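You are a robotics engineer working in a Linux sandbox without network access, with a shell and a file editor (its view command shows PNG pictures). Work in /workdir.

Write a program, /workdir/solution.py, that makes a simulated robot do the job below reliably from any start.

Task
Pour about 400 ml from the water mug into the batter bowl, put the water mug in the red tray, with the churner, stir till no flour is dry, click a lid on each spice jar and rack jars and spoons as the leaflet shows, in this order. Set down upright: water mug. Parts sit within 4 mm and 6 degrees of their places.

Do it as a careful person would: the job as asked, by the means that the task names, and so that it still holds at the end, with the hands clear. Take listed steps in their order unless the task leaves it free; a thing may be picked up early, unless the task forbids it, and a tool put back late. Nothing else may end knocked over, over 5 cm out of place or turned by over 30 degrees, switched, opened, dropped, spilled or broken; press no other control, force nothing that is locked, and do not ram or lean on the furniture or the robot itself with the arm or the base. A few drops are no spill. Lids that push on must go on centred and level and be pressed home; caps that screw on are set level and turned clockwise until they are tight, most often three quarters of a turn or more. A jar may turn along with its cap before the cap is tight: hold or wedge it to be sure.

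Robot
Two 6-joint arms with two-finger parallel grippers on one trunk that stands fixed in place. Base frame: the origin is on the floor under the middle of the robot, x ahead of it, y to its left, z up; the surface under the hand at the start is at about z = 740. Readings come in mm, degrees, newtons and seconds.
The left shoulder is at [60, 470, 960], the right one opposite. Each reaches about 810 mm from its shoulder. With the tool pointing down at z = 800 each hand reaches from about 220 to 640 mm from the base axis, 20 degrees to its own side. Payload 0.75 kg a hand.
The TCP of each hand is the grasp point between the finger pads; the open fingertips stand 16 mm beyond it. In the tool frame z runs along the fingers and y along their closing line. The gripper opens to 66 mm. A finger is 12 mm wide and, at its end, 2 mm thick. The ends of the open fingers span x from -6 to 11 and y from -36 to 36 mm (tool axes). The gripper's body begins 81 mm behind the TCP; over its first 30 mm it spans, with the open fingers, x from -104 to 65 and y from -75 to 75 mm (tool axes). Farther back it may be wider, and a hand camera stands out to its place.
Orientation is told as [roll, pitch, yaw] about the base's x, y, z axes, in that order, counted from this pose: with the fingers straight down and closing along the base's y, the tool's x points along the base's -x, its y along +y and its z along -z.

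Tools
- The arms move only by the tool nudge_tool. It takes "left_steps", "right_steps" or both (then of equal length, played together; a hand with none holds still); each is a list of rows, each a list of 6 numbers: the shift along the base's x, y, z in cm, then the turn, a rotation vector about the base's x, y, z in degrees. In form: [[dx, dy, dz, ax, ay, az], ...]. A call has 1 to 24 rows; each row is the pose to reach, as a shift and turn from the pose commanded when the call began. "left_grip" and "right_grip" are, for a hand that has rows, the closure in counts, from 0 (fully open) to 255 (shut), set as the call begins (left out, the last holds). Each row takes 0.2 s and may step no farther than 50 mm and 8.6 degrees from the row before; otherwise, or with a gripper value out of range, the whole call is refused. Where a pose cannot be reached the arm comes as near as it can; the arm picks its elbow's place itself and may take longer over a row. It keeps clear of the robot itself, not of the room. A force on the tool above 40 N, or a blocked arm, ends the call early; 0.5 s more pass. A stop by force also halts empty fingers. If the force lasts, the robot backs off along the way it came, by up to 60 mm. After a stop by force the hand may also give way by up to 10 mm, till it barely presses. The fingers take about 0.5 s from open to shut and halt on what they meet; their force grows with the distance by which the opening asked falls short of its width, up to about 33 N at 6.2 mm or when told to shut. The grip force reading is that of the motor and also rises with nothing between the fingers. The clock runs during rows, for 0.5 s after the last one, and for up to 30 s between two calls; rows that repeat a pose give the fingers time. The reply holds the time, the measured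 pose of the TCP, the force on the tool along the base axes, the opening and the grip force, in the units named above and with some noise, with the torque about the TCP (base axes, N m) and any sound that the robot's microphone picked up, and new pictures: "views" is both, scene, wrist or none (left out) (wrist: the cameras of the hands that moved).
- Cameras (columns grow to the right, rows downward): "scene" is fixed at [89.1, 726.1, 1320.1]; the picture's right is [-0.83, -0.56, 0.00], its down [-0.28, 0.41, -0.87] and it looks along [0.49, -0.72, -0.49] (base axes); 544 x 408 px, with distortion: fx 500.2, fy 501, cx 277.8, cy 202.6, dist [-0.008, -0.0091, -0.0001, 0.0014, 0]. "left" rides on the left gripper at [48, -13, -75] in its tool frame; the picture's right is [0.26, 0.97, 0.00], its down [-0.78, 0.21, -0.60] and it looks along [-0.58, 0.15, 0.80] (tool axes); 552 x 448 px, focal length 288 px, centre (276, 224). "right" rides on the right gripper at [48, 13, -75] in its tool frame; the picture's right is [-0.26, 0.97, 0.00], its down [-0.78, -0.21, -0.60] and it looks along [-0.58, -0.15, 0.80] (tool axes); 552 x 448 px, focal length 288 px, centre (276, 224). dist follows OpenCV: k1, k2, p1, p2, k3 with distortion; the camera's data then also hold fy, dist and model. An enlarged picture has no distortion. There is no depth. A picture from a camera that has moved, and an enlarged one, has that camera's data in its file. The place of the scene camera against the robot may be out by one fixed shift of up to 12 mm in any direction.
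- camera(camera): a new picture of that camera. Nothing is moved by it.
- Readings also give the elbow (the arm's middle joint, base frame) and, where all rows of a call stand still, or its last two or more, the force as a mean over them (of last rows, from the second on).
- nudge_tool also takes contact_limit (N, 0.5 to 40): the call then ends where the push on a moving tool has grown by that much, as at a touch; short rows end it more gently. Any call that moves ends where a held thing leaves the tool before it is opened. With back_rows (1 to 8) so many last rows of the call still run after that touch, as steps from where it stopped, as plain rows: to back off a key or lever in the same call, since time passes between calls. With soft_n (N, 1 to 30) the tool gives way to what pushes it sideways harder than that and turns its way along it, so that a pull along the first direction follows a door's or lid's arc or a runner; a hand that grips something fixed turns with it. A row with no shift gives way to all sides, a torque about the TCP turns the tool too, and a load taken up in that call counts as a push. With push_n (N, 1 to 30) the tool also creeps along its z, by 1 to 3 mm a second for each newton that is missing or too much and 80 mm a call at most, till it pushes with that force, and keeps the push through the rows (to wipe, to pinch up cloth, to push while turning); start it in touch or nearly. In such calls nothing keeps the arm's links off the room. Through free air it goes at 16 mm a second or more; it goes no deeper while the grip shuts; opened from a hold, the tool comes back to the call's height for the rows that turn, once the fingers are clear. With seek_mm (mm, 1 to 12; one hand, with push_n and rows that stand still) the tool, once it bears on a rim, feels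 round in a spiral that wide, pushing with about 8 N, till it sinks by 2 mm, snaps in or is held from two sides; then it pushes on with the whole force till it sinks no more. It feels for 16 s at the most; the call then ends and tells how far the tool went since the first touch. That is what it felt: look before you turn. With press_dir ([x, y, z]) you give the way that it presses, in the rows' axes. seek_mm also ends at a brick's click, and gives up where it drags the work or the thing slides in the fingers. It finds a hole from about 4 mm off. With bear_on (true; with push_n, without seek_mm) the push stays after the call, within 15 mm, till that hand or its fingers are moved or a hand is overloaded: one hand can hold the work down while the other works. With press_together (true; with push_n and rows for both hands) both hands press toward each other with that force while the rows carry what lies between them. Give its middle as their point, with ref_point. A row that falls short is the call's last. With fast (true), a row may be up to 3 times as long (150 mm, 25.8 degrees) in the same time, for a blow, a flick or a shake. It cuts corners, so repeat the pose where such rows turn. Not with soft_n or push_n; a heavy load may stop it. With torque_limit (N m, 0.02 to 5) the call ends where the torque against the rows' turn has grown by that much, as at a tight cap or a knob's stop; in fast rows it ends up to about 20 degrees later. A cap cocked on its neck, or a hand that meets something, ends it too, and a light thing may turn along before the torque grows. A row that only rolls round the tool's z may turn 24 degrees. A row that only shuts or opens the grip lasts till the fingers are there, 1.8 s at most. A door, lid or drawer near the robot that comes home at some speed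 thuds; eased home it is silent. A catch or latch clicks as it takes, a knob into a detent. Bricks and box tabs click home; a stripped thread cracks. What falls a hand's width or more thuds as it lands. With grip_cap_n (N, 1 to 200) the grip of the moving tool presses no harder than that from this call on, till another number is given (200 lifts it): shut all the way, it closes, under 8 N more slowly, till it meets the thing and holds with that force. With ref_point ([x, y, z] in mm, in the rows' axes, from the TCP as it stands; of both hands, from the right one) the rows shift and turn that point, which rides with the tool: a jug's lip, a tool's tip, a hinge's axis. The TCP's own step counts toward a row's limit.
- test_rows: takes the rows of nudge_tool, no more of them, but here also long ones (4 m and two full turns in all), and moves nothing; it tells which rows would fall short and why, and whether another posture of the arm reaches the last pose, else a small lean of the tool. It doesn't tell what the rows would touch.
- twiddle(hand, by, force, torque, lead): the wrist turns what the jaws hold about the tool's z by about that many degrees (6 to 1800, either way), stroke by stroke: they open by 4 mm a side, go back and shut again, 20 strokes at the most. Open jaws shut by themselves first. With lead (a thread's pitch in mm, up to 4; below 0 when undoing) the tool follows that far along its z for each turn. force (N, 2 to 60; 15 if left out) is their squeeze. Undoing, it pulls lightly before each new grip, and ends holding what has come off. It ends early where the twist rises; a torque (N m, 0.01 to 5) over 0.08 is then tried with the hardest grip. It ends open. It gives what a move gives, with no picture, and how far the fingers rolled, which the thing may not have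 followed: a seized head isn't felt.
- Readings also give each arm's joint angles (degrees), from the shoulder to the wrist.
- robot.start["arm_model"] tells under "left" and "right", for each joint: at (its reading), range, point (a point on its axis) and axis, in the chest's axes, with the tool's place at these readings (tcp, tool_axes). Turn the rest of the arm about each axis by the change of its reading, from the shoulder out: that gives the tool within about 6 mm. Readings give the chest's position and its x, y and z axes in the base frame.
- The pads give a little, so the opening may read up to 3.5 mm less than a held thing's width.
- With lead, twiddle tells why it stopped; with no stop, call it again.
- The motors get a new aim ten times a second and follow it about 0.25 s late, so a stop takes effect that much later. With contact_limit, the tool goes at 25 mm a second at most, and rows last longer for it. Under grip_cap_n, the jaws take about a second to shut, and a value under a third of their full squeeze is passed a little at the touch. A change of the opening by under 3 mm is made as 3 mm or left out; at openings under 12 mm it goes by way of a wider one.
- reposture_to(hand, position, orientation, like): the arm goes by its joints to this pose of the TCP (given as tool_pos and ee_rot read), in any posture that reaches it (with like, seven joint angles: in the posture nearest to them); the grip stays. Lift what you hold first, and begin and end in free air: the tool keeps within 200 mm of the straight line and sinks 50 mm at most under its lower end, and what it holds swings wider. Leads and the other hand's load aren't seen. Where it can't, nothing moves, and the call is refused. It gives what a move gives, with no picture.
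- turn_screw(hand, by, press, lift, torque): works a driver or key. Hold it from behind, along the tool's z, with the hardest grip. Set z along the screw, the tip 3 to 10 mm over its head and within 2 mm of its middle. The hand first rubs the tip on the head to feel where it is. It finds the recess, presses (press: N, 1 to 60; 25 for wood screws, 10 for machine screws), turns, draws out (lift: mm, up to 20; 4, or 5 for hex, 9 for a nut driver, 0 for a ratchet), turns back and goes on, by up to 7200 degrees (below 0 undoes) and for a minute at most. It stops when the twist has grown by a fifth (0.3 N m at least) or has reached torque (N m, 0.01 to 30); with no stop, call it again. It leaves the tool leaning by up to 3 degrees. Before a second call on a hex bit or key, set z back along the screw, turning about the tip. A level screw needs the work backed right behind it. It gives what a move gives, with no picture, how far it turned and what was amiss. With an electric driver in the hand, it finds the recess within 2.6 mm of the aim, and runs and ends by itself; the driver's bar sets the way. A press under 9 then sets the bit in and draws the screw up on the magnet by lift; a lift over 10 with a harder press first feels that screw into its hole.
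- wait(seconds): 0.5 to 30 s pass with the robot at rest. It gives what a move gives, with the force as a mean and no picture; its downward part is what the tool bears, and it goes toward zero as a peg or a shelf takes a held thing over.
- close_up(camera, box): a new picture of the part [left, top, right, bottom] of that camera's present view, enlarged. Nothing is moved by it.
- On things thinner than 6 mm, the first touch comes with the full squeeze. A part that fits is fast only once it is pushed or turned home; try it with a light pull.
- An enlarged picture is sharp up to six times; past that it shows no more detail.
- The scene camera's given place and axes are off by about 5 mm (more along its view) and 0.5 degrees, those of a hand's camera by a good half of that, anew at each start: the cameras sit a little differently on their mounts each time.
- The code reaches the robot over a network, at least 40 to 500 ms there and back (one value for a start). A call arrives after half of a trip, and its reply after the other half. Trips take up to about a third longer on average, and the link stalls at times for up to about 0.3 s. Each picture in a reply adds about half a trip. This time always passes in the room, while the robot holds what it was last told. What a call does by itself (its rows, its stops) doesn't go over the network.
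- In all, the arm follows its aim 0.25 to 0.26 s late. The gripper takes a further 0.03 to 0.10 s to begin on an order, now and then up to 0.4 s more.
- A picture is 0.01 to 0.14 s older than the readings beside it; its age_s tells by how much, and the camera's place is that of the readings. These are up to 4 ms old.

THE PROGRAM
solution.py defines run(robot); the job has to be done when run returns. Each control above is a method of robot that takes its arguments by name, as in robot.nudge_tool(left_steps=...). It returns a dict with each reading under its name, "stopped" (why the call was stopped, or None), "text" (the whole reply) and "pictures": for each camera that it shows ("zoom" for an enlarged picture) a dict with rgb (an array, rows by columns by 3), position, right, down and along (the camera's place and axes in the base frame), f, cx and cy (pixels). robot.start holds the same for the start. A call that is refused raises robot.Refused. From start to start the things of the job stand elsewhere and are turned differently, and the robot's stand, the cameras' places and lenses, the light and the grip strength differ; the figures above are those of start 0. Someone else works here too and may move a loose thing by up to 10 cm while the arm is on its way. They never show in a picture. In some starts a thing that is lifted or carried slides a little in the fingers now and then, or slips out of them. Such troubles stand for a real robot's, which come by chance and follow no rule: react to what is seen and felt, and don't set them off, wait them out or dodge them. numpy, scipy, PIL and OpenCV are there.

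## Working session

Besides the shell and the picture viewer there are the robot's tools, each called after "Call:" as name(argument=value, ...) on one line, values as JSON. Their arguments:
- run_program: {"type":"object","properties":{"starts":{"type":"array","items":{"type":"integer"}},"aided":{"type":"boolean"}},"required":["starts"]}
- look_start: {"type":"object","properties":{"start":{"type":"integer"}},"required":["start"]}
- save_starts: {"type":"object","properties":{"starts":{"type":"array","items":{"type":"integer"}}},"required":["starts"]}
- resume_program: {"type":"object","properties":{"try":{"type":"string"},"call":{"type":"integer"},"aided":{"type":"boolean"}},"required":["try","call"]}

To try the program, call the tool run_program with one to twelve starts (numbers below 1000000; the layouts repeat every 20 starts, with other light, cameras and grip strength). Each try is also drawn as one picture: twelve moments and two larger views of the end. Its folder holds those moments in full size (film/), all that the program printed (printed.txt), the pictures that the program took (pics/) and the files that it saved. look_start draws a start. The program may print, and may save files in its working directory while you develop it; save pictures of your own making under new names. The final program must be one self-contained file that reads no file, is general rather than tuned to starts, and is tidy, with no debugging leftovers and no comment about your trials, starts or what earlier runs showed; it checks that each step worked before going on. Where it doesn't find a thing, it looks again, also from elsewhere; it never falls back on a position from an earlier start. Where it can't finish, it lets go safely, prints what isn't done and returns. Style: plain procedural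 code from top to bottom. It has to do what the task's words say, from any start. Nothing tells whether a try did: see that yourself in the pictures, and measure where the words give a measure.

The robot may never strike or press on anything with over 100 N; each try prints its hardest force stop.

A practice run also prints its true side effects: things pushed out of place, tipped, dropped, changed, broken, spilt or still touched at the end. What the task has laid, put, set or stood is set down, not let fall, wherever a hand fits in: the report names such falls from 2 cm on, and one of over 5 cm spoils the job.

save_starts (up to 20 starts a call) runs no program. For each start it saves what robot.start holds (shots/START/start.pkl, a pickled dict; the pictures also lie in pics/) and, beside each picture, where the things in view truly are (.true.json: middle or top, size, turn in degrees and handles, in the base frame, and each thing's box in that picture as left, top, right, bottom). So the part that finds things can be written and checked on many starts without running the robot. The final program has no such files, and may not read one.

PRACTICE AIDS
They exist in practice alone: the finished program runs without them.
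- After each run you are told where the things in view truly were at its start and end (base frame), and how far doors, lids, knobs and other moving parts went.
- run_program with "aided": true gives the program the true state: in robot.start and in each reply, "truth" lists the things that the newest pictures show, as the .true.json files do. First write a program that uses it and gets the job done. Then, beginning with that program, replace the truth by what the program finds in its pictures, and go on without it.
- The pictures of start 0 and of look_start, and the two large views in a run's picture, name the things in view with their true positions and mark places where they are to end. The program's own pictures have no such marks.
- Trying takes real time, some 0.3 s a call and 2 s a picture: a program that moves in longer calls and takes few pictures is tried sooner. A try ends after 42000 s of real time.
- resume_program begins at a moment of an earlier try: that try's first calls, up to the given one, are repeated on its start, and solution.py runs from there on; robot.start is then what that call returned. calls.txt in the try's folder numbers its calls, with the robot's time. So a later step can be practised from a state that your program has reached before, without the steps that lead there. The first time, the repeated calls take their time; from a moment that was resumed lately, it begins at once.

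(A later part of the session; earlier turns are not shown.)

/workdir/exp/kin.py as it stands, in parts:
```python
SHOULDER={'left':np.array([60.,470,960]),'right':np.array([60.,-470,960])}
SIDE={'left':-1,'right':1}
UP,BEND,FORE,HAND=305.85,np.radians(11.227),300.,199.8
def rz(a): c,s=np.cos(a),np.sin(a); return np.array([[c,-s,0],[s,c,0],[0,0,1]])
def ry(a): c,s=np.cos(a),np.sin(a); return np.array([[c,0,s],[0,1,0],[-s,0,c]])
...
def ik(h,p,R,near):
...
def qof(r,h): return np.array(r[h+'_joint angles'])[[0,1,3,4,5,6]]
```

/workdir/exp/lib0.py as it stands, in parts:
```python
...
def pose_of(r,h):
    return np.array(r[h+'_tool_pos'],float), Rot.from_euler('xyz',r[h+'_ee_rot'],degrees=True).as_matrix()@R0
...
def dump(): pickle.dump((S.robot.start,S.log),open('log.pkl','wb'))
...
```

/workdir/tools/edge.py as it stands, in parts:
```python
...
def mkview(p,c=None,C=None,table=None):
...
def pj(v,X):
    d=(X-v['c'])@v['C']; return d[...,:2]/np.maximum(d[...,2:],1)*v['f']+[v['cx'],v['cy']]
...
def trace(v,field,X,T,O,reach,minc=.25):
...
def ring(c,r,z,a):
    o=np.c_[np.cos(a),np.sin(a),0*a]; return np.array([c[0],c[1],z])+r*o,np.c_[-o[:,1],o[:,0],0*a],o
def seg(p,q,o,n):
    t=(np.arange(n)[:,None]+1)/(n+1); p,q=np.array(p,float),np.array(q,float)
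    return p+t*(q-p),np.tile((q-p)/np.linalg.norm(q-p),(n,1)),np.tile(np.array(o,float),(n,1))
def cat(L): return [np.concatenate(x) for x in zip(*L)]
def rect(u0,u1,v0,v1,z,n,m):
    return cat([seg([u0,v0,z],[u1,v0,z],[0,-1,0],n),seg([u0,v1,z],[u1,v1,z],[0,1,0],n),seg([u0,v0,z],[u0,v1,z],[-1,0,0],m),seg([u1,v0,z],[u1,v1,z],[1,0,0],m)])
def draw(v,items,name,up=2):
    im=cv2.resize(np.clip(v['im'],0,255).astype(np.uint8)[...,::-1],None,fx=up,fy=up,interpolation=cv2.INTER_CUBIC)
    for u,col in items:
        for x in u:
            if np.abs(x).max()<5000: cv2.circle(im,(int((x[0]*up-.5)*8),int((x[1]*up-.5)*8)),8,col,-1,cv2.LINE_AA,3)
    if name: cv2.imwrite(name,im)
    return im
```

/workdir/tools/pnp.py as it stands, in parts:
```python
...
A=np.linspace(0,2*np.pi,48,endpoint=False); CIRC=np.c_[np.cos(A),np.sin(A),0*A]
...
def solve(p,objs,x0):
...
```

```bash
cd /workdir; cat > tools/calib.py <<'E'
exec(open('tools/edge.py').read())
import sys
from scipy.sparse import lil_matrix
G=dict(lr=23.7,br=21.2,bt=43.3,bb=25.6,lu=-55.,pitch=64.,lv0=6.,lv1=-62.,lw=26.,lh=6.,ue=47.,hv0=40.,hv1=-28.,hr=23.)
def contours(kind,P,g,c,meta=None):
    if kind=='lid': return [('grey',*ring(P,g['lr'],754.5,np.linspace(0,6.283,28,endpoint=False)))]
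    if kind=='jar':
        a0=np.arctan2(c[1]-P[1],c[0]-P[0]); h=np.arccos(min(1,21.2/np.hypot(c[0]-P[0],c[1]-P[1])))
        out=[]
        for s in (1,-1):
            o=np.array([np.cos(a0+s*h),np.sin(a0+s*h),0]); q=np.array([P[0],P[1],740])+o*g['br']
            out.append(('obj',*seg(q+[0,0,g['bb']],q+[0,0,g['bt']],o,5)))
        for z in ('bt','bb'):
            X,T,O=ring(P,g['br'],740+g[z],a0+np.linspace(-.8,.8,8)*h); out.append(('',X,T,O))
        return out
    if kind=='rack':
        M=rz(np.radians(P[2])); O=np.array([P[0],P[1],740]); L=[]
        for i in (-1,0,1):
            u=g['lu']+i*g['pitch']
            for v in (g['lv0'],g['lv1']): L.append(rect(u-g['lw'],u+g['lw'],v-g['lh'],v+g['lh'],28,6,2))
        out=[('pale',*cat(L)),('wood',*seg([-159,72,28],[g['ue'],72,28],[0,1,0],14))]
        cl=(c-O)@M
        out.append(('wood',*seg([-159,-72,28],[-159,72,28],[-1,0,0],10)) if meta else ('',*seg([-159,-72,28],[-159,72,28],[-1,0,0],10)))
        out.append(('',*cat([ring([g['lu']+i*g['pitch'],v],g['hr'],28,np.r_[np.linspace(-.5,.3,3),np.linspace(2.84,3.64,3),np.linspace(4,5.4,3)]) for i in (-1,0,1) for v in (g['hv0'],g['hv1'])])))
        return [(f,X@M.T+O,T@M.T,N@M.T) for f,X,T,N in out]
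def run(name):
    st,log=pickle.load(open(f'runs/{name}/log.pkl','rb')); pn=pickle.load(open('/tmp/pnp.pkl','rb'))[name]
    objs=list({o for q in pn for o,_ in q['obs']}); rk=[t for t in st['truth'] if 'rack' in t['name']][0]
    known={tuple(t['centre'][:2]) for n,k,r in log for t in r.get('truth',[]) if 'centre' in t}
    objs=[[k,np.array(P,float),P in known] for k,P in objs]+[['rack',np.array(rk['centre'][:2]+[rk['yaw']]),True]]
    X0={h:np.median([o['x'] for o in pn if o['h']==h],0) for h in SIDE}
    V=[]; last=st
    for n,k,r in log:
        if 'left_tool_pos' in r: last=r
        if n=='camera':
            h=k['camera']; p=r['pictures'][h]; v=mkview(p); v['c0'],v['C0']=v['c'],v['C']; v['h']=h
            v['pt'],v['Rt']=pose_of(last,h); v['q']=ik(h,v['pt'],v['Rt'],qof(last,h)); v['x']=X0[h].copy(); v['F']=last[h+'_wrist_force']
            for o in pn:
                if np.allclose(o['c0'],v['c0']) and o['n']>4: v['x']=o['x'].copy()
            V.append(v)
    def setp(v,x): v['c']=v['c0']+v['C0']@x[:3]; v['C']=v['C0']@Rot.from_rotvec(x[3:],degrees=True).as_matrix()
    def measure(v,reach):
        v['m']=[]
        for j,(k,P,_) in enumerate(objs):
            if k=='jar' and (np.hypot(*(v['c'][:2]-P))/(v['c'][2]-780)<.45 or reach>6): continue
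            cs=contours(k,P,G,v['c']); m=[]
            for f,X,T,O in cs:
                e,n,ok=trace(v,f,X,T,O,reach if f else min(reach,2)); ok&=((X-v['c'])@v['C'])[:,2]>30
                if not f and reach>4: ok[:]=False
                m.append((e,n,ok))
            e,n,ok=cat(m)
            if ok.mean()>(.2 if k=='rack' else .6): v['m'].append((j,e[ok],n[ok],ok))
    def rv(v,Ps,g):
        return np.concatenate([((pj(v,np.concatenate([c[1] for c in contours(objs[j][0],Ps[j],g,v['c'])])[ok])-e)*n).sum(1)*(.5 if objs[j][0]=='jar' else 1) for j,e,n,ok in v['m']]+[np.zeros(0)])
    def jac(f,x,h=.02):
        r=f(x); return r,np.array([(f(x+d)-r)/h for d in np.eye(len(x))*h]).T
    for v in V:
        for reach in (12,8,5,3):
            setp(v,v['x']); measure(v,reach)
            def f(x): setp(v,x); return rv(v,[o[1] for o in objs],G)
            for it in range(3):
                r,J=jac(f,v['x']); w=1/(1+(r/(reach/4))**2); Pm=np.diag([1/9]*3+[1]*3)*3
                v['x']=v['x']-np.linalg.solve(J.T@(J*w[:,None])+Pm,J.T@(w*r)+Pm@(v['x']-X0[v['h']]))
    keys=list(G); y0=np.concatenate([o[1] for o in objs]+[[G[k] for k in keys]]); y=y0.copy(); idx=np.cumsum([0]+[len(o[1]) for o in objs])
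    pri=np.concatenate([[1/.3**2 if o[2] else 1e-3]*len(o[1]) for o in objs]+[[.1]*len(keys)])*4
    for it in range(4):
        H=np.diag(pri); gq=pri*(y-y0); keep=[]
        for v in V:
            setp(v,v['x']); measure(v,2.5)
            def f(z): setp(v,z[:6]); yy=z[6:]; return rv(v,[yy[idx[j]:idx[j+1]] for j in range(len(objs))],dict(zip(keys,yy[idx[-1]:])))
            r,J=jac(f,np.r_[v['x'],y]); w=1/(1+(r/.4)**2)/.3**2; A=J.T@(J*w[:,None]); b=J.T@(w*r)
            Pm=np.diag([1/400]*3+[1/9]*3); Ai=np.linalg.inv(A[:6,:6]+Pm); b[:6]+=Pm@(v['x']-X0[v['h']])
            H+=A[6:,6:]-A[6:,:6]@Ai@A[:6,6:]; gq+=b[6:]-A[6:,:6]@Ai@b[:6]; keep.append((Ai,A[:6,6:],b[:6])); v['sd']=np.sqrt(np.diag(Ai)); v['info']=A[:6,:6]; v['med']=np.median(abs(r)) if len(r) else 9
        dy=-np.linalg.solve(H,gq); y+=dy
        for v,(Ai,Bm,b) in zip(V,keep): v['x']=v['x']-Ai@(b+Bm@dy); setp(v,v['x'])
        for j,o in enumerate(objs): o[1]=y[idx[j]:idx[j+1]].copy()
        G.update(zip(keys,y[idx[-1]:]))
    print(name,{k:round(float(x),2) for k,x in G.items()}); print([(o[0],(o[1]-y0[idx[j]:idx[j+1]]).round(1).tolist()) for j,o in enumerate(objs)])
    ims=[draw(v,[(np.concatenate([m[1] for m in v['m']]+[np.zeros((0,2))]),(0,0,255))],None,1) for v in V[:6]]
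    cv2.imwrite('view/a.png',np.vstack([np.hstack(ims[:3]),np.hstack(ims[3:])]))
    pickle.dump([{k:x for k,x in v.items() if k in 'c C c0 C0 h pt Rt q x sd info med F'.split()} for v in V],open(f'runs/{name}/poses.pkl','wb'))
    print('med',np.round([v['med'] for v in V],2))
for n in sys.argv[1:]: run(n)
E
time python3 tools/calib.py 005_start6 005_start0 005_start12
```

```text
005_start6 {'lr': 23.95, 'br': 21.0, 'bt': 44.65, 'bb': 25.69, 'lu': -54.97, 'pitch': 63.99, 'lv0': 7.37, 'lv1': -60.69, 'lw': 26.49, 'lh': 6.23, 'ue': 47.0, 'hv0': 40.14, 'hv1': -28.01, 'hr': 22.52}
[('jar', [-0.2, -0.0]), ('jar', [0.1, -0.2]), ('lid', [-0.3, -0.3]), ('lid', [0.3, 0.1]), ('lid', [0.2, 0.2]), ('lid', [1.1, -0.3]), ('lid', [0.2, 0.2]), ('jar', [-0.3, 0.0]), ('jar', [0.0, -0.0]), ('jar', [0.2, 0.0]), ('lid', [2.2, -0.1]), ('rack', [-0.2, 0.1, -0.3])]
med [0.09 0.13 0.16 0.11 0.15 0.14 0.13 0.18 0.15 0.21 0.22 0.2  0.11 0.16 0.18 0.12 0.17 0.15 0.13 0.16 0.17 0.19 0.15 0.16 0.14 0.11 0.16 0.24 0.16 0.16 0.1  0.15 0.14 0.17 0.2  0.16 0.16 0.1  0.21
 0.17 0.18 0.18 0.11 0.13 0.18 0.16 0.16 0.18 0.14 0.16 0.15 0.16]
005_start0 {'lr': 23.94, 'br': 21.05, 'bt': 44.54, 'bb': 25.57, 'lu': -55.03, 'pitch': 63.96, 'lv0': 7.22, 'lv1': -60.82, 'lw': 26.51, 'lh': 6.32, 'ue': 47.0, 'hv0': 39.92, 'hv1': -28.19, 'hr': 22.49}
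[('jar', [0.0, -0.3]), ('lid', [1.8, -2.1]), ('jar', [-0.2, 0.0]), ('lid', [0.1, -0.0]), ('jar', [-0.0, -0.3]), ('lid', [2.0, -0.8]), ('jar', [0.1, 0.1]), ('lid', [2.8, -3.6]), ('lid', [-0.1, -0.1]), ('jar', [0.2, -0.1]), ('jar', [-0.1, 0.4]), ('lid', [0.2, 0.4]), ('rack', [-0.1, -0.2, 0.0])]
med [0.14 0.14 0.15 0.16 0.14 0.12 0.12 0.14 0.13 0.15 0.2  0.14 0.17 0.17 0.16 0.14 0.13 0.17 0.14 0.18 0.15 0.14 0.14 0.15 0.16 0.12 0.14 0.16 0.19 0.13 0.16 0.17 0.15 0.17 0.23 0.19 0.15 0.11 0.2
 0.15 0.17 0.17 0.19 0.14 0.15 0.15 0.16 0.15 0.13 0.13 0.15 0.14]
005_start12 {'lr': 23.95, 'br': 21.02, 'bt': 44.61, 'bb': 25.72, 'lu': -55.04, 'pitch': 64.01, 'lv0': 6.74, 'lv1': -61.36, 'lw': 26.46, 'lh': 6.13, 'ue': 47.0, 'hv0': 39.52, 'hv1': -28.64, 'hr': 22.55}
[('lid', [-0.1, 0.3]), ('lid', [-0.4, -0.3]), ('jar', [0.1, 0.3]), ('jar', [0.4, 0.0]), ('jar', [-0.2, -0.0]), ('jar', [-0.2, -0.1]), ('jar', [0.0, 0.1]), ('lid', [0.4, -0.0]), ('lid', [0.2, 0.1]), ('jar', [0.1, -0.1]), ('rack', [-0.0, -0.3, 0.3])]
med [0.21 0.16 0.13 0.14 0.18 0.14 0.21 0.32 0.16 0.21 0.16 0.2  0.16 0.14 0.21 0.17 0.2  0.19 0.16 0.17 0.13 0.14 0.16 0.18 0.14 0.15 0.15 0.24 0.19 0.14 0.22 0.18 0.14 0.16 0.21 0.19 0.17 0.12 0.2
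 0.14 0.14 0.15 0.15 0.18 0.13 0.16 0.17 0.16 0.12 0.17 0.15 0.17]
real	0m42.517s
user	0m59.705s
sys	0m0.897s
```

```bash
cd /workdir
cat > /tmp/e.py <<'E'
exec(open('tools/edge.py').read())
def chain(h,q):
    q=np.radians(q); s=SIDE[h]; A=rz(s*q[0]); sh=SHOULDER[h]
    e=sh+A@ry(q[1]+BEND)[:,2]*UP; F=A@ry(q[1]+q[2]); w=e+F[:,2]*FORE; F2=F@rz(s*q[3]); R=F2@ry(q[4])@rz(s*q[5])
    ax=np.array([[0,0,s],A[:,1],A[:,1],s*F[:,2],F2[:,1],s*R[:,2]]); pt=np.array([sh,sh,e,w,w,w])
    ms=[(.8,sh+(e-sh)*.7,1),(.8,e+(w-e)*.55,2),(.75,w+R@[-12,0,90],5)]
    tau=np.array([sum(np.dot(ax[j],np.cross(c-pt[j],[0,0,-9.81*m]))/1000 for m,c,k in ms if k>=j) for j in range(6)])
    return ax,pt,tau
for name in ['005_start0','005_start6','005_start12']:
  VV=pickle.load(open(f'runs/{name}/poses.pkl','rb'))
  for h in ['right','left']:
    V=[v for v in VV if v['h']==h and v['sd'][3:].max()<.25]
    def cols(v,spec):
        ax,pt,tau=chain(h,v['q']); J=np.array([np.r_[v['C0'].T@np.cross(a,v['c0']-p)*np.pi/180,v['C0'].T@a] for a,p in zip(ax,pt)]).T
        L=[np.eye(6)]
        if 'o' in spec: L.append(J[:,:5])
        if 'g' in spec: L.append((J*tau)[:,1:5])
        if 'b' in spec: L.append((J*np.tanh(tau/.03))[:,3:5])
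        if 's' in spec: L.append(J*np.radians(v['q']))
        if 'B' in spec: L+= [np.r_[v['C0'].T,np.zeros((3,3))],np.array([np.r_[v['C0'].T@np.cross(a,v['c0']-SHOULDER[h])*np.pi/180,v['C0'].T@a] for a in np.eye(3)[:2]]).T]
        return np.hstack(L)
    for spec in ['','o','og','ogb','ogs','ogB']:
        A=[cols(v,spec) for v in V]; Wt=[np.linalg.inv(np.linalg.inv(v['info'])*4+np.diag([.1]*3+[.002]*3)) for v in V]
        H=sum(a.T@w@a for a,w in zip(A,Wt)); H+=np.eye(len(H))*.05; th=np.linalg.solve(H,sum(a.T@w@v['x'] for a,w,v in zip(A,Wt,V)))
        E=np.array([v['x']-a@th for a,v in zip(A,V)]); chi=np.mean([e@w@e for e,w in zip(E,Wt)])/6
        print(name[4:],h[0],len(V),spec.ljust(4),'chi %.1f'%chi,np.sqrt((E**2).mean(0)), th.round(2) if spec in('og','ogb') else '')
        if spec=='og' and name=='005_start6' and h=='right':
            for v,e in zip(V,E): print('    ',v['q'].round(0),e.round(2),chain(h,v['q'])[2].round(2)[1:5])
E
python3 /tmp/e.py
```

```text
start0 r 32      chi 22.7 [1.44 1.14 0.95 0.65 0.35 0.22] 
start0 r 32 o    chi 1.0 [1.39 0.74 0.45 0.12 0.13 0.06] 
start0 r 32 og   chi 0.8 [1.38 0.75 0.36 0.12 0.14 0.06] [-0.58  1.01  0.27  0.04  0.24 -0.15  0.06  0.8  -1.27 -0.6   1.89 -0.02  0.09  0.86  0.02]
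start0 r 32 ogb  chi 0.8 [1.37 0.74 0.36 0.12 0.14 0.07] [-0.64  0.97  0.27  0.07  0.21 -0.18  0.06  0.78 -1.29 -0.57  1.86 -0.02  0.09 -1.74  0.11  0.13 -0.02]
start0 r 32 ogs  chi 0.6 [1.27 0.8  0.36 0.11 0.15 0.05] 
start0 r 32 ogB  chi 0.3 [0.95 0.71 0.29 0.12 0.13 0.06] 
start0 l 16      chi 63.2 [1.29 2.   1.89 0.28 0.86 0.76] 
start0 l 16 o    chi 2.9 [1.19 0.84 1.22 0.09 0.09 0.1 ] 
start0 l 16 og   chi 2.4 [1.24 0.79 0.9  0.07 0.11 0.1 ] [-1.86 -4.88  0.34 -0.29 -1.    2.    1.17 -0.67  2.1  -1.64 -3.07  0.03 -0.51 -1.87  0.24]
start0 l 16 ogb  chi 2.1 [1.2  0.75 0.85 0.08 0.11 0.1 ] [-1.74 -4.93  0.73 -0.31 -0.96  2.01  1.18 -0.77  2.45 -1.6  -3.    0.05 -0.62 -2.79  1.24  0.05 -0.13]
start0 l 16 ogs  chi 2.1 [1.24 0.77 0.94 0.07 0.12 0.09] 
start0 l 16 ogB  chi 0.2 [0.41 0.33 0.46 0.03 0.04 0.03] 
start6 r 29      chi 3.8 [0.71 0.59 0.54 0.21 0.17 0.11] 
start6 r 29 o    chi 0.6 [0.74 0.59 0.52 0.07 0.08 0.05] 
start6 r 29 og   chi 0.5 [0.68 0.6  0.44 0.08 0.07 0.04] [-5.08 -0.52 -2.98  0.07  1.86 -2.13 -0.05  0.38 -0.44 -0.16  0.79 -0.02  0.    0.38 -0.02]
     [ 61.   3. 102.   0.  60.  52.] [-1.1   0.37 -0.41  0.03  0.07  0.05] [5.19 3.6  0.07 0.22]
     [ 38.   4. 115.   1.  61.  21.] [-0.61 -0.27  0.31 -0.03  0.05 -0.01] [4.81 3.17 0.02 0.09]
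     [ 14. -15. 104.   1.  93.  -1.] [-0.01  0.03  0.66 -0.02  0.08  0.  ] [ 3.11  3.58 -0.01  0.08]
     [46. 35. 49.  0. 96. 63.] [ 0.68  0.47  0.08  0.09 -0.04 -0.01] [8.1  3.52 0.08 0.04]
     [ 51.  -4. 111.   0.  73.  41.] [-0.63  0.07  0.56 -0.02  0.03 -0.01] [4.22 3.4  0.05 0.06]
     [ 37.  28.  59.   0. 118.  55.] [ 0.33  2.05 -0.13  0.21  0.04 -0.05] [ 7.25  3.27  0.07 -0.23]
     [ 22.  -6. 140.   1.  16.  41.] [ 0.52 -0.49  0.26  0.09 -0.    0.05] [3.47 2.89 0.04 0.38]
     [47. 46. 42.  0. 92. 41.] [ 0.03  0.46 -0.27  0.12  0.02 -0.01] [8.91 3.57 0.05 0.07]
     [47. 27. 69. -0. 98. 57.] [ 0.26  0.65  0.06  0.05 -0.   -0.03] [ 7.32  3.36  0.08 -0.12]
     [24. 15. 88.  0. 77. 19.] [ 0.24 -0.01  0.14  0.03  0.06  0.01] [6.3  3.47 0.03 0.07]
     [ 59.  38.  54.  -0. 103.  68.] [ 0.38  0.28 -0.2  -0.03 -0.07 -0.04] [ 8.15  3.36  0.08 -0.14]
     [43. 29. 65.  1. 88. 22.] [-0.72  0.19 -0.1   0.07  0.09  0.07] [7.65 3.56 0.03 0.06]
     [47. 16. 91.  0. 75. 30.] [-0.5  -0.11  0.14 -0.01  0.03  0.  ] [6.28 3.43 0.04 0.06]
     [50. -9. 97.  1. 92. 13.] [-2.02 -0.36 -0.04 -0.06  0.11  0.05] [3.84 3.59 0.01 0.08]
     [28. 20. 89.  1. 72. -9.] [-0.33  0.08  0.07  0.02  0.08  0.06] [ 6.68  3.38 -0.02  0.07]
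     [61. 23. 87.  0. 40. 58.] [-0.07 -0.34 -0.54  0.02  0.02  0.02] [7.24 3.64 0.07 0.37]
     [48. 38. 44.  0. 98. 51.] [ 0.18  0.55 -0.08  0.11 -0.01  0.02] [8.28 3.52 0.07 0.05]
     [48. 39. 44.  0. 98. 51.] [ 0.37  0.82 -0.14  0.09 -0.02  0.  ] [8.39 3.52 0.06 0.04]
     [48. 38. 44. -0. 99. 51.] [ 0.27  1.19 -0.19  0.16 -0.02  0.03] [8.29 3.52 0.07 0.05]
     [ 47.  -9. 121.   0.  68.  28.] [-1.37 -0.02  0.6  -0.03  0.11 -0.01] [3.56 3.32 0.03 0.07]
     [55. 23. 83.  0. 74. 67.] [-0.1   0.15  0.14 -0.01  0.01 -0.05] [6.95 3.4  0.08 0.04]
     [ 22. -27. 123.   1.  84.   2.] [-0.34 -0.3   1.02 -0.09  0.06  0.01] [ 1.88  3.57 -0.01  0.09]
     [ 47.  18.  87.  -0. 100.  66.] [ 0.15 -0.    0.28 -0.07 -0.   -0.03] [ 6.25  3.11  0.08 -0.26]
     [ 13. -38. 144.   1.  59.  -5.] [ 0.17 -1.2   0.97 -0.16  0.05 -0.01] [ 0.76  3.62 -0.02  0.25]
     [ 18.  -2. 119.   2.  49.  -4.] [-0.69 -0.16  1.15  0.02  0.19  0.15] [ 4.41  3.38 -0.02  0.25]
     [39. 30. 58.  1. 92. -7.] [-1.11  0.35 -0.02  0.02  0.14  0.07] [ 7.76  3.58 -0.02  0.08]
     [47. 33. 71.  1. 91. -9.] [-0.98 -0.38 -0.37 -0.05  0.1  -0.03] [ 7.7   3.31 -0.02 -0.09]
     [47. 34. 71.  1. 91. -9.] [-0.67 -0.25 -0.16 -0.01  0.04 -0.03] [ 7.79  3.27 -0.02 -0.11]
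     [47. 33. 73.  1. 90. -9.] [-0.24 -0.31 -0.07 -0.02 -0.   -0.02] [ 7.68  3.27 -0.02 -0.1 ]
start6 r 29 ogb  chi 0.5 [0.68 0.59 0.44 0.08 0.07 0.04] [-5.1  -0.53 -2.99  0.07  1.85 -2.14 -0.05  0.38 -0.45 -0.16  0.78 -0.02  0.01 -0.28  0.    0.03 -0.  ]
start6 r 29 ogs  chi 0.5 [0.68 0.61 0.45 0.08 0.07 0.04] 
start6 r 29 ogB  chi 0.2 [0.34 0.44 0.21 0.06 0.04 0.04] 
start6 l 15      chi 11.7 [0.98 0.71 0.51 0.34 0.3  0.27] 
start6 l 15 o    chi 0.4 [0.53 0.4  0.33 0.06 0.06 0.04] 
start6 l 15 og   chi 0.4 [0.52 0.41 0.32 0.06 0.06 0.04] [-3.2   0.94 -6.71 -0.1   1.35 -1.88  0.43  0.25 -0.11 -1.3  -0.28 -0.    0.07  0.67 -0.16]
start6 l 15 ogb  chi 0.4 [0.5  0.41 0.32 0.06 0.06 0.04] [-3.28  0.96 -6.81 -0.09  1.34 -1.88  0.42  0.28 -0.16 -1.32 -0.3  -0.01  0.09  1.61 -0.42 -0.05  0.04]
start6 l 15 ogs  chi 0.3 [0.48 0.35 0.26 0.05 0.06 0.03] 
start6 l 15 ogB  chi 0.2 [0.45 0.35 0.31 0.04 0.06 0.04] 
start12 r 29      chi 15.6 [1.07 1.31 1.03 0.23 0.45 0.36] 
start12 r 29 o    chi 1.1 [0.95 0.94 0.59 0.14 0.12 0.08] 
start12 r 29 og   chi 1.0 [0.92 0.94 0.49 0.14 0.13 0.08] [-5.3   1.61  3.68  0.32  3.51 -4.27 -0.36  0.52 -0.77  0.41  1.41 -0.02  0.04 -0.2   0.06]
start12 r 29 ogb  chi 1.0 [0.93 0.93 0.48 0.14 0.13 0.08] [-5.34  1.56  3.71  0.35  3.49 -4.29 -0.36  0.5  -0.83  0.43  1.4  -0.02  0.06 -1.66  0.19  0.07 -0.02]
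start12 r 29 ogs  chi 0.8 [0.91 0.97 0.51 0.13 0.14 0.08] 
start12 r 29 ogB  chi 0.4 [0.49 0.84 0.32 0.13 0.11 0.05] 
start12 l 16      chi 50.9 [1.52 1.5  0.78 0.42 0.75 0.73] 
start12 l 16 o    chi 0.5 [0.86 0.59 0.38 0.07 0.14 0.06] 
start12 l 16 og   chi 0.4 [0.86 0.56 0.37 0.07 0.13 0.07] [-4.43  1.24 -2.54 -0.05  1.3  -1.76  1.07 -0.13  0.32 -2.49 -1.63 -0.    0.02 -0.77 -0.17]
start12 l 16 ogb  chi 0.4 [0.87 0.57 0.36 0.07 0.13 0.06] [-4.39  1.24 -2.48 -0.05  1.31 -1.76  1.07 -0.15  0.37 -2.48 -1.62  0.    0.   -1.21 -0.02  0.02 -0.02]
start12 l 16 ogs  chi 0.4 [0.88 0.54 0.34 0.06 0.14 0.06] 
start12 l 16 ogB  chi 0.2 [0.85 0.51 0.24 0.06 0.12 0.04] 
```

```bash
cd /workdir
cat > /tmp/f.py <<'E'
exec(open('/tmp/e.py').read().split("for name in")[0])
import matplotlib; 
E
python3 -c "import matplotlib" ; cat > /tmp/f.py <<'E'
exec(open('/tmp/e.py').read().split("for name in")[0])
for name in ['005_start0','005_start6','005_start12']:
  st,log=pickle.load(open(f'runs/{name}/log.pkl','rb'))
  for h in ['right','left']:
    pc,Rc=pose_of(st,h); qp=qof(st,h); D=[]
    for n,k,r in log:
        if h+'_steps' not in k: continue
        row=np.array(k[h+'_steps'][-1]); pc=pc+row[:3]*10; Rc=Rot.from_rotvec(row[3:],degrees=True).as_matrix()@Rc
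        p,R=pose_of(r,h); q=ik(h,p,R,qof(r,h)); qc=ik(h,pc,Rc,q); ax,pt,tg=chain(h,q)
        F=np.array(r[h+'_wrist_force']); T=np.array(r[h+'_torque'])
        tau=np.array([a@(T+np.cross(p-o,F)/1000) for a,o in zip(ax,pt)])
        D.append((q,qc-q,q-qp,tau,tg)); qp=q
    q,lag,dq,tau,tg=map(np.array,zip(*D))
    print(name,h)
    for j in range(6):
        pos=dq[:,j]>1.5; neg=dq[:,j]<-1.5
        K=np.polyfit(lag[:,j],tau[:,j],1) 
        s=f'  j{j} K {K[0]:.2f} Nm/deg zero at {-K[1]/K[0]:.2f} res {np.std(np.polyval(K,lag[:,j])-tau[:,j]):.2f}'
        if pos.sum()>1 and neg.sum()>1: s+=f' lag+ {lag[pos,j].mean():.2f}±{lag[pos,j].std():.2f} lag- {lag[neg,j].mean():.2f}±{lag[neg,j].std():.2f}'
        if j in(1,2):
            m=pos|neg; sg=np.sign(dq[m,j]); A=np.c_[sg,sg*tg[m,j],sg*0+1,tg[m,j]]; c=np.linalg.lstsq(A,lag[m,j],rcond=None)[0]; s+=f' fit {c} {np.std(A@c-lag[m,j]):.2f}'
        print(s)
E
python3 /tmp/f.py
```

```text
005_start0 right
  j0 K -0.34 Nm/deg zero at 0.52 res 0.28 lag+ 0.29±0.30 lag- 0.27±0.21
  j1 K 0.36 Nm/deg zero at -1.05 res 0.61 lag+ 0.59±0.34 lag- -0.49±0.51 fit [ 0.04  0.09  0.32 -0.06] 0.36
  j2 K -1.70 Nm/deg zero at -0.26 res 1.73 lag+ 0.14±0.49 lag- -0.99±0.79 fit [-1.43  0.58 -1.03  0.18] 0.65
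  j3 K 0.03 Nm/deg zero at -0.69 res 0.13 lag+ -0.50±0.36 lag- -0.84±0.34
  j4 K 1.01 Nm/deg zero at -0.28 res 1.45 lag+ 0.12±0.67 lag- -0.38±0.47
  j5 K -0.00 Nm/deg zero at 0.24 res 0.02 lag+ 0.39±0.29 lag- 0.37±0.50
005_start0 left
  j0 K -0.10 Nm/deg zero at -0.01 res 0.26 lag+ 0.16±0.15 lag- 0.37±0.28
  j1 K 0.02 Nm/deg zero at -22.98 res 0.91 lag+ 0.52±0.35 lag- -1.22±0.56 fit [ 1.1  -0.    1.06 -0.2 ] 0.35
  j2 K -1.67 Nm/deg zero at -0.06 res 1.83 lag+ 0.38±0.61 lag- -0.81±0.54 fit [-6.65  2.06 -0.98  0.21] 0.51
  j3 K 0.04 Nm/deg zero at -0.30 res 0.13
  j4 K 1.47 Nm/deg zero at -0.08 res 1.47 lag+ 0.19±0.51 lag- -0.27±0.48
  j5 K -0.01 Nm/deg zero at 2.52 res 0.02 lag+ 0.47±0.46 lag- 0.08±0.35
005_start6 right
  j0 K -0.15 Nm/deg zero at 0.67 res 0.18 lag+ 0.26±0.32 lag- 0.35±0.31
  j1 K 0.42 Nm/deg zero at -0.80 res 0.66 lag+ 0.62±0.38 lag- -0.55±0.50 fit [ 0.03  0.11  0.35 -0.07] 0.35
  j2 K -1.82 Nm/deg zero at -0.33 res 1.73 lag+ 0.14±0.57 lag- -1.05±0.74 fit [-0.49  0.32 -1.9   0.42] 0.65
  j3 K 0.01 Nm/deg zero at -0.45 res 0.09 lag+ -0.50±0.37 lag- -0.88±0.38
  j4 K 0.88 Nm/deg zero at -0.25 res 1.50 lag+ 0.19±0.66 lag- -0.35±0.55
  j5 K -0.00 Nm/deg zero at -0.40 res 0.02 lag+ 0.44±0.36 lag- 0.36±0.54
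005_start6 left
  j0 K -0.40 Nm/deg zero at 0.21 res 0.26 lag+ 0.22±0.14 lag- 0.43±0.27
  j1 K 0.33 Nm/deg zero at -1.74 res 0.71 lag+ 0.45±0.22 lag- -0.75±0.54 fit [ 0.84  0.01  1.35 -0.23] 0.14
  j2 K -2.48 Nm/deg zero at -0.39 res 1.60 lag+ -0.00±0.55 lag- -0.86±0.24 fit [-0.85  0.36 -3.37  0.83] 0.41
  j3 K 0.13 Nm/deg zero at -0.45 res 0.12
  j4 K 1.34 Nm/deg zero at 0.12 res 1.46 lag+ 0.42±0.35 lag- -0.20±0.34
  j5 K -0.02 Nm/deg zero at 0.81 res 0.02 lag+ 0.42±0.36 lag- 0.12±0.34
005_start12 right
  j0 K -0.06 Nm/deg zero at 0.90 res 0.26 lag+ 0.22±0.25 lag- 0.50±0.42
  j1 K 0.37 Nm/deg zero at -0.79 res 0.65 lag+ 0.80±0.39 lag- -0.36±0.44 fit [ 0.39  0.04  0.49 -0.05] 0.39
  j2 K -1.38 Nm/deg zero at -0.45 res 1.89 lag+ 0.02±0.81 lag- -1.28±0.91 fit [ 0.14  0.15 -2.69  0.6 ] 0.86
  j3 K 0.02 Nm/deg zero at -0.33 res 0.11 lag+ -0.84±0.73 lag- -0.77±0.45
  j4 K 0.83 Nm/deg zero at -0.18 res 1.53 lag+ 0.31±0.73 lag- -0.25±0.68
  j5 K -0.02 Nm/deg zero at 0.44 res 0.03 lag+ 0.42±0.32 lag- 0.50±0.73
005_start12 left
  j0 K -0.04 Nm/deg zero at 1.15 res 0.23 lag+ 0.28±0.23 lag- 0.38±0.22
  j1 K 0.39 Nm/deg zero at -1.47 res 0.60 lag+ 0.48±0.61 lag- -0.80±0.24 fit [-1.29  0.25 -1.63  0.17] 0.41
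  j2 K -0.84 Nm/deg zero at -0.28 res 2.07 lag+ 0.39±0.87 lag- -1.05±1.31 fit [-5.19  1.67  6.61 -1.96] 1.06
  j3 K 0.07 Nm/deg zero at -0.63 res 0.07
  j4 K 1.21 Nm/deg zero at 0.14 res 1.57 lag+ 0.32±0.88 lag- -0.09±0.39
  j5 K 0.01 Nm/deg zero at 1.35 res 0.01 lag+ 0.38±0.30 lag- 0.29±0.30Traceback (most recent call last):
  File "<string>", line 1, in <module>
    import matplotlib
ModuleNotFoundError: No module named 'matplotlib'
```

```bash
cd /workdir; cat > /tmp/f.py <<'E'
exec(open('/tmp/e.py').read().split("for name in")[0])
for name in ['005_start6','005_start12']:
  st,log=pickle.load(open(f'runs/{name}/log.pkl','rb'))
  for h in ['right','left']:
    def data(x):
        pc,Rc=pose_of(st,h); pc=pc+x[:3]; Rc=Rot.from_rotvec(x[3:6],degrees=True).as_matrix()@Rc; D=[]
        for n,k,r in log:
            if h+'_steps' not in k: continue
            rows=np.array(k[h+'_steps']); row=rows[-1]; rp=rows[-3] if len(rows)>2 else row*0
            pp=pc+rp[:3]*10; Rp=Rot.from_rotvec(rp[3:],degrees=True).as_matrix()@Rc
            pc=pc+row[:3]*10; Rc=Rot.from_rotvec(row[3:],degrees=True).as_matrix()@Rc
            p,R=pose_of(r,h); q=ik(h,p,R,qof(r,h)); qc=ik(h,pc,Rc,q)
            D.append((q,qc-q,qc-ik(h,pp,Rp,q),np.r_[r[h+'_wrist_force'],r[h+'_torque']],chain(h,q)[2]))
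        return map(np.array,zip(*D))
    def res(x):
        q,lag,dq,F,tg=data(x); return ((lag-np.sign(dq)*x[6:12]-tg*np.r_[0,x[12:14],0,x[14],0])*(abs(dq)>.5)).ravel()
    s=least_squares(res,np.zeros(15),diff_step=None,loss='soft_l1',f_scale=.1); print(name,h,s.x,np.median(abs(s.fun.reshape(-1,6)),0),s.fun.reshape(-1,6).std(0))
    if name=='005_start6' and h=='right':
        for a,b,c,f,g in list(zip(*data(s.x)))[:22]: print(a.round(0),'lag',b,'dq',c.round(1),f)
E
python3 /tmp/f.py
```

```text
005_start6 right [-0.84 -0.26  7.66  1.   -0.63  0.02  0.13  0.74  0.42  0.21  0.19  0.29 -0.18 -0.08 -0.38] [0.12 0.15 0.16 0.02 0.19 0.15] [0.17 0.24 0.31 0.13 0.28 0.22]
[54. 36. 68.  1. 63. 14.] lag [ 0.1  -0.75 -0.58  0.21 -0.59 -0.25] dq [-0.9  4.3 -2.8  1.1 -3.7 -7. ] [-6.1  -7.2  -0.3  -0.21  0.06  0.  ]
[ 61.   3. 102.   0.  60.  52.] lag [ 0.39 -1.59  0.05 -0.16  0.07  0.61] dq [ 1.9 -6.2  5.  -0.4  1.1  8.3] [ 4.    6.9   0.    0.17 -0.07 -0.03]
[ 38.   4. 115.   1.  61.  21.] lag [ 0.07 -0.06 -0.15 -0.36 -0.02  0.31] dq [-4.7  1.6  1.3 -1.2 -0.1 -5.7] [ 1.2   0.6   2.6  -0.03  0.13 -0.06]
[ 14. -15. 104.   1.  93.  -1.] lag [-0.3  -1.14 -0.61  0.13  0.03 -0.31] dq [-4.8 -1.5 -4.   0.1  5.5 -4.6] [ 0.5  -1.   -4.6   0.11 -0.15 -0.01]
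[46. 35. 49.  0. 96. 63.] lag [ 0.39 -0.73 -0.37 -0.35 -0.07  0.47] dq [  1.9   8.4 -12.5  -0.1   4.2   5.5] [-8.4  -8.4  -3.9   0.18 -0.1   0.02]
[ 51.  -4. 111.   0.  73.  41.] lag [ 0.24 -1.56  0.26  0.16 -0.33 -0.43] dq [ 1.2 -5.7  7.6  0.1 -1.9 -3.4] [ 4.3   6.2   0.6  -0.17  0.1   0.03]
[ 37.  28.  59.   0. 118.  55.] lag [ 0.09 -0.58 -0.69 -0.08  0.24  0.15] dq [ -2.1   6.8 -11.7   0.1   8.9   2.9] [-8.6  -6.9  -4.4   0.1  -0.15  0.01]
[ 22.  -6. 140.   1.  16.  41.] lag [-0.38 -1.7   0.51  0.73 -0.44 -0.72] dq [ -3.5  -0.6   8.    5.2 -14.3  -7.5] [ 5.6   2.8  -2.2  -0.08  0.18  0.05]
[47. 46. 42.  0. 92. 41.] lag [ 0.01 -0.73 -0.68 -0.09  0.26 -0.15] dq [  1.6  12.3 -23.4   0.8  14.9  -1.5] [ -9.1  -11.    -2.3    0.14  -0.2    0.03]
[ 12.   8. 100.   1.  73.  11.] lag [-0.32 -1.66  0.25  0.27 -0.39 -0.6 ] dq [-5.2 -1.9  2.   0.1 -0.1 -4.7] [8.4  1.9  0.1  0.01 0.12 0.  ]
[11.  9. 95.  5. 80.  6.] lag [-0.13 -0.41 -0.61  0.16 -0.01 -0.35] dq [-0.2  2.  -5.4  4.7  6.9 -5. ] [-6.5  -1.2  -2.4  -0.04 -0.19 -0.02]
[ 11.   8. 100.   1.  73.  10.] lag [ 0.12 -1.52  0.02 -0.29 -0.01  0.51] dq [ 0.2 -2.   5.4 -4.7 -6.9  5. ] [8.8  1.7  1.2  0.03 0.2  0.03]
[ 11.   7. 105.  -4.  67.  16.] lag [ 0.37 -1.87  0.33 -0.4  -0.42  0.35] dq [ 0.4 -1.5  5.1 -5.3 -6.6  6.2] [ 6.9   1.8   0.    0.02  0.2  -0.02]
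[ 11.   7. 101.   1.  72.  10.] lag [-0.   -0.32 -1.09  0.04  0.55  0.2 ] dq [-0.4  1.5 -5.1  5.3  6.6 -6.2] [-6.7  -1.3  -2.   -0.02 -0.15  0.01]
[13. 25. 80.  1. 75. 10.] lag [ 0.16 -0.72 -0.78 -0.1   0.46 -0.06] dq [ 0.5  6.  -7.6 -0.   1.6 -0.2] [-8.   -1.5  -0.7   0.09 -0.13  0.  ]
[47. 27. 69. -0. 98. 57.] lag [-0.18 -0.02 -1.31  0.17  0.59 -0.  ] dq [ 4.3  2.7 -5.1  1.1  4.6  6.3] [-6.5  -6.7  -2.2   0.13 -0.18  0.02]
[24. 15. 88.  0. 77. 19.] lag [-0.02 -2.33  0.57  0.44 -0.32 -0.48] dq [-5.3 -1.5  2.2  1.4 -3.3 -8.6] [ 7.4   3.2   1.2  -0.12  0.15  0.01]
[ 59.  38.  54.  -0. 103.  68.] lag [-0.06 -0.65 -0.69  0.1   0.11  0.35] dq [  3.8   6.5 -10.5   1.    6.3   5.8] [-4.6  -7.1  -2.9   0.01 -0.04  0.03]
[43. 29. 65.  1. 88. 22.] lag [ 0.15 -2.32  0.12  0.19 -0.28 -0.51] dq [-3.6 -1.1  0.8  1.4 -2.3 -9.8] [ 9.5   8.3   3.   -0.18  0.1  -0.02]
[47. 16. 91.  0. 75. 30.] lag [ 0.14 -2.09  0.15  0.08 -0.11  0.05] dq [ 1.5 -3.9  7.6 -0.  -3.7  3. ] [ 5.9   6.7   0.4  -0.09  0.16  0.03]
[50. -9. 97.  1. 92. 13.] lag [ 0.2  -1.67  0.25  0.09  0.45 -0.46] dq [ 0.8 -4.3 -0.   0.1  4.4 -3.3] [ 4.3   5.    1.7   0.16 -0.08 -0.02]
[28. 20. 89.  1. 72. -9.] lag [-0.08 -0.37 -0.86  0.14 -0.3  -0.23] dq [-2.2  5.4 -3.8  0.  -1.6 -2.2] [-6.2  -4.1  -0.2  -0.09  0.2  -0.02]
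005_start6 left [ 0.23  0.18  5.34 -0.8  -0.58 -0.    0.01  0.68  0.38  0.2   0.21  0.23 -0.12 -0.09 -1.21] [0.07 0.12 0.19 0.01 0.14 0.09] [0.12 0.18 0.31 0.08 0.24 0.16]
005_start12 right [-1.98 -1.37  6.53  0.98 -0.46 -0.01  0.07  0.76  0.42  0.22  0.15  0.23 -0.18 -0.01 -0.21] [0.12 0.13 0.24 0.01 0.16 0.12] [0.21 0.27 0.59 0.08 0.39 0.21]
005_start12 left [-1.2   1.59  5.92 -0.7  -0.5  -0.16  0.14  0.63  0.39  0.21  0.04  0.1  -0.19  0.08 -0.79] [0.06 0.12 0.24 0.02 0.24 0.15] [0.21 0.42 0.83 0.08 0.5  0.25]
```

```bash
cd /workdir; cat > /tmp/g.py <<'E'
exec(open('/tmp/e.py').read().split("for name in")[0])
for name in ['005_start0','005_start6','005_start12']:
  VV=pickle.load(open(f'runs/{name}/poses.pkl','rb'))
  for h in ['right','left']:
    V=[v for v in VV if v['h']==h and v['sd'][3:].max()<.4]
    def cols(v,spec):
        ax,pt,tau=chain(h,v['q']); J=np.array([np.r_[v['C0'].T@np.cross(a,v['c0']-p)*np.pi/180,v['C0'].T@a] for a,p in zip(ax,pt)]).T
        L=[np.eye(6),J[:,:5]]
        if 'g' in spec: L.append((J*tau)[:,[1,2,4]])
        if 'S' in spec: L+= [np.r_[v['C0'].T,np.zeros((3,3))]]
        if 'T' in spec: L+= [np.array([np.r_[v['C0'].T@np.cross(a,v['c0']-SHOULDER[h])*np.pi/180,v['C0'].T@a] for a in np.eye(3)[:2]]).T]
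        if 'L' in spec: L+= [np.array([np.r_[v['C0'].T@d/300,0,0,0] for d in (pt[2]-pt[1],pt[3]-pt[2])]).T]
        if 'Y' in spec: L+= [np.array([np.r_[v['C0'].T@ax[1],0,0,0]]).T]
        return np.hstack(L)
    out=[]
    for spec in ['','g','S','T','L','Y','gS','gT','gST','gSL','gSTLY']:
        A=[cols(v,spec) for v in V]; Wt=[np.linalg.inv(np.linalg.inv(v['info'])*4+np.diag([.05]*3+[.001]*3)) for v in V]
        H=sum(a.T@w@a for a,w in zip(A,Wt)); H+=np.eye(len(H))*.03; th=np.linalg.solve(H,sum(a.T@w@v['x'] for a,w,v in zip(A,Wt,V)))
        E=np.array([v['x']-a@th for a,v in zip(A,V)]); chi=np.mean([e@w@e for e,w in zip(E,Wt)])/6
        out.append(f'{spec}:{chi:.2f}')
        if spec=='gST': t=th
    print(name[4:],h[0],' '.join(out)); print('    ',t[:6],t[6:11],t[11:14],t[14:17],t[17:])
E
python3 /tmp/g.py
```

```text
start0 r :1.69 g:1.34 S:0.37 T:1.41 L:1.39 Y:1.67 gS:0.36 gT:1.09 gST:0.33 gSL:0.34 gSTLY:0.30
     [-0.61  0.38 -0.52  0.11  0.13 -0.05] [ 0.21  0.28 -0.66 -0.53  1.87] [0.   0.01 0.05] [ 3.04  0.01 -1.21] [-0.06 -0.05]
start0 l :4.96 g:4.04 S:0.69 T:4.29 L:4.09 Y:3.80 gS:0.66 gT:3.39 gST:0.29 gSL:0.66 gSTLY:0.28
     [-0.44 -0.67  1.29 -0.32 -1.27  2.47] [ 0.62 -0.13 -0.46 -1.94 -2.94] [-0.    0.06 -0.32] [-9.76 -1.3  -0.81] [-0.05  0.35]
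start6 r :0.98 g:0.81 S:0.31 T:0.85 L:0.76 Y:0.96 gS:0.29 gT:0.71 gST:0.22 gSL:0.29 gSTLY:0.21
     [-4.7  -1.03 -3.79  0.04  1.72 -2.02] [ 0.12  0.14 -0.1  -0.16  0.78] [-0.   -0.04 -0.08] [ 2.46 -0.68 -0.9 ] [0.12 0.02]
start6 l :0.74 g:0.73 S:0.66 T:0.34 L:0.69 Y:0.73 gS:0.66 gT:0.32 gST:0.25 gSL:0.65 gSTLY:0.24
     [-2.07 -0.08 -5.52  0.01  1.17 -1.88] [ 0.32  0.07  0.57 -1.15 -0.3 ] [ 0.   -0.09  0.19] [-0.14 -1.49  1.4 ] [ 0.22 -0.26]
start12 r :1.71 g:1.45 S:0.57 T:1.55 L:1.34 Y:1.64 gS:0.55 gT:1.36 gST:0.48 gSL:0.54 gSTLY:0.47
     [-4.96  0.66  3.12  0.23  3.38 -4.09] [-0.13 -0.1  -0.18  0.39  1.47] [ 0.01 -0.02  0.06] [ 3.69 -0.17 -0.77] [0.05 0.12]
start12 l :0.67 g:0.66 S:0.25 T:0.66 L:0.66 Y:0.43 gS:0.25 gT:0.65 gST:0.23 gSL:0.23 gSTLY:0.21
     [-3.14  2.28 -2.12 -0.09  1.11 -1.61] [ 0.83 -0.46  0.18 -2.54 -1.34] [ 0.    0.02 -0.13] [-2.84 -2.32 -1.66] [0.19 0.1 ]
```

```bash
cd /workdir
cat > exp/mot.py <<'E'
import numpy as np, cv2, pickle
from types import SimpleNamespace as NS
from scipy.spatial.transform import Rotation
SHOULDER={'left':np.array([60.,470,960]),'right':np.array([60.,-470,960])}
SIDE={'left':-1,'right':1}
UP,BEND,FORE,HAND=305.85,np.radians(11.227),300.,199.8
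DOWN=np.diag([-1.,1,-1])
def rz(a): c,s=np.cos(a),np.sin(a); return np.array([[c,-s,0],[s,c,0],[0,0,1]])
def ry(a): c,s=np.cos(a),np.sin(a); return np.array([[c,0,s],[0,1,0],[-s,0,c]])
def turn(v): return Rotation.from_rotvec(v,degrees=True).as_matrix()
def rotvec(M): return Rotation.from_matrix(M).as_rotvec(degrees=True)
def tool_R(az,tilt=0,roll=0): return rz(np.radians(az))@ry(-np.radians(tilt))@DOWN@rz(np.radians(roll))
def fk(h,q):
    q=np.radians(q); s=SIDE[h]; A=rz(s*q[0])
    e=SHOULDER[h]+A@ry(q[1]+BEND)[:,2]*UP; F=A@ry(q[1]+q[2]); w=e+F[:,2]*FORE
    R=F@rz(s*q[3])@ry(q[4])@rz(s*q[5])
    return w+R[:,2]*HAND,R
def ik(h,p,R,near):
    s=SIDE[h]; w=p-R[:,2]*HAND-SHOULDER[h]
    az=np.arctan2(w[1],w[0]); d=np.linalg.norm(w)
    c=np.clip((d*d-UP*UP-FORE*FORE)/(2*UP*FORE),-1,1); el=np.arccos(c)
    a=np.arctan2(np.hypot(w[0],w[1]),w[2])-np.arctan2(FORE*np.sin(el),UP+FORE*c)
    M=(rz(az)@ry(a+el)).T@R; best=None
    for sg in (1,-1):
        b=sg*np.arccos(np.clip(M[2,2],-1,1))
        q=np.degrees([s*az,a-BEND,el+BEND,s*np.arctan2(sg*M[1,2],sg*M[0,2]),b,s*np.arctan2(sg*M[2,1],-sg*M[2,0])])
        if best is None or np.abs(q-near).sum()<np.abs(best-near).sum(): best=q
    return best
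def jac(h,q):
    p,R=fk(h,q); J=[]
    for d in np.eye(6)*.01:
        a,B=fk(h,q+d); J.append(np.r_[a-p,rotvec(B@R.T)]/.01)
    return np.array(J).T
S=NS(log=[])
def read(h):
    r=S.r; return np.array(r[h+'_tool_pos'],float),Rotation.from_euler('xyz',r[h+'_ee_rot'],degrees=True).as_matrix()@DOWN
def joints(h): return ik(h,*read(h),np.array(S.r[h+'_joint angles'])[[0,1,3,4,5,6]])
def call(name,**k):
    r=getattr(S.robot,name)(**k)
    if 'left_tool_pos' in r: S.r=r
    S.log.append((name,k,dict(r))); return r
def init(robot):
    S.robot=robot; S.r=robot.start; S.cmd={h:(read(h)[0]+[0,0,6],DOWN) for h in SIDE}
def send(h,qs,**k):
    p0,R0=S.cmd[h]; rows=[]
    for q in qs:
        p,R=fk(h,q); rows.append([float(x) for x in np.r_[(p-p0)/10,rotvec(R@R0.T)]])
    r=call('nudge_tool',**{h+'_steps':rows},**k); S.cmd[h]=(p,R); return r
def qcmd(h): return ik(h,*S.cmd[h],joints(h))
def jmove(h,q,**k):
    q0=qcmd(h); n=int(np.clip(np.abs(q-q0).max()/3,2,22))
    t=np.arange(1,n+1)/n; t=t*t*(3-2*t)
    return send(h,[q0+(q-q0)*s for s in t],**k)
def dump(): pickle.dump((S.robot.start,S.log),open('log.pkl','wb'))
np.set_printoptions(precision=2,suppress=True,linewidth=200)
E
cat > exp/e4.py <<'E'
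def run(robot):
    init(robot); h='right'
    q0=ik(h,np.array([480,-430,850.]),tool_R(5),joints(h))
    jmove(h,(joints(h)+q0)/2+[0,-8,0,0,0,0]); jmove(h,q0)
    for j in range(6):
        out=[]; st=[.2,.3,.3,.2,.2,.2][j]; q=q0.copy(); a=joints(h)[j]
        for s in [1]*8+[-1]*12+[1]*4:
            q[j]+=s*st; send(h,[q]); out.append(q[j]-joints(h)[j])
        print(j,np.array(out))
    for d in ([2,3,3,3,3,3],[-2,-3,-3,-3,-3,-3],[2,-3,3,-3,3,-3]):
        jmove(h,q0+d); jmove(h,q0); print('after',d,q0-joints(h))
        for w in (1,2,5): call('wait',seconds=w); print('   wait',w,q0-joints(h))
    # press on the table with shut fingers
    jmove(h,q0,right_grip=255)
    for z in [800,775,765,760,756,752,748,744,740,735,730,720,710,700,710,720,730,740,750,760,770]:
        q=ik(h,np.array([480,-430,z*1.]),tool_R(5),q0); r=send(h,[(q+qcmd(h))/2,q,q,q])
        print(z,read(h)[0],'lag',q-joints(h),r.get('right_mean force'),r['right_torque'],r['stopped'])
    q=ik(h,np.array([480,-430,735.]),tool_R(5),q0); qa=qcmd(h)
    r=send(h,[qa+(q-qa)*t for t in np.linspace(.1,1,10)],contact_limit=5); print(r['text'][:700])
    r=call('nudge_tool',right_steps=[[0]*6]*3); print(read(h)[0],r['right_mean force'])
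    for i in range(4):
        r=call('nudge_tool',right_steps=[[0,0,.4,0,0,0]]*3); print(read(h)[0],r['right_mean force'])
    r=call('nudge_tool',right_steps=[[0,0,4,0,0,0]]*3); print(read(h)[0],r['right_mean force'])
    dump()
E
cat exp/mot.py exp/e4.py > solution.py
```

```text
(no output)
```

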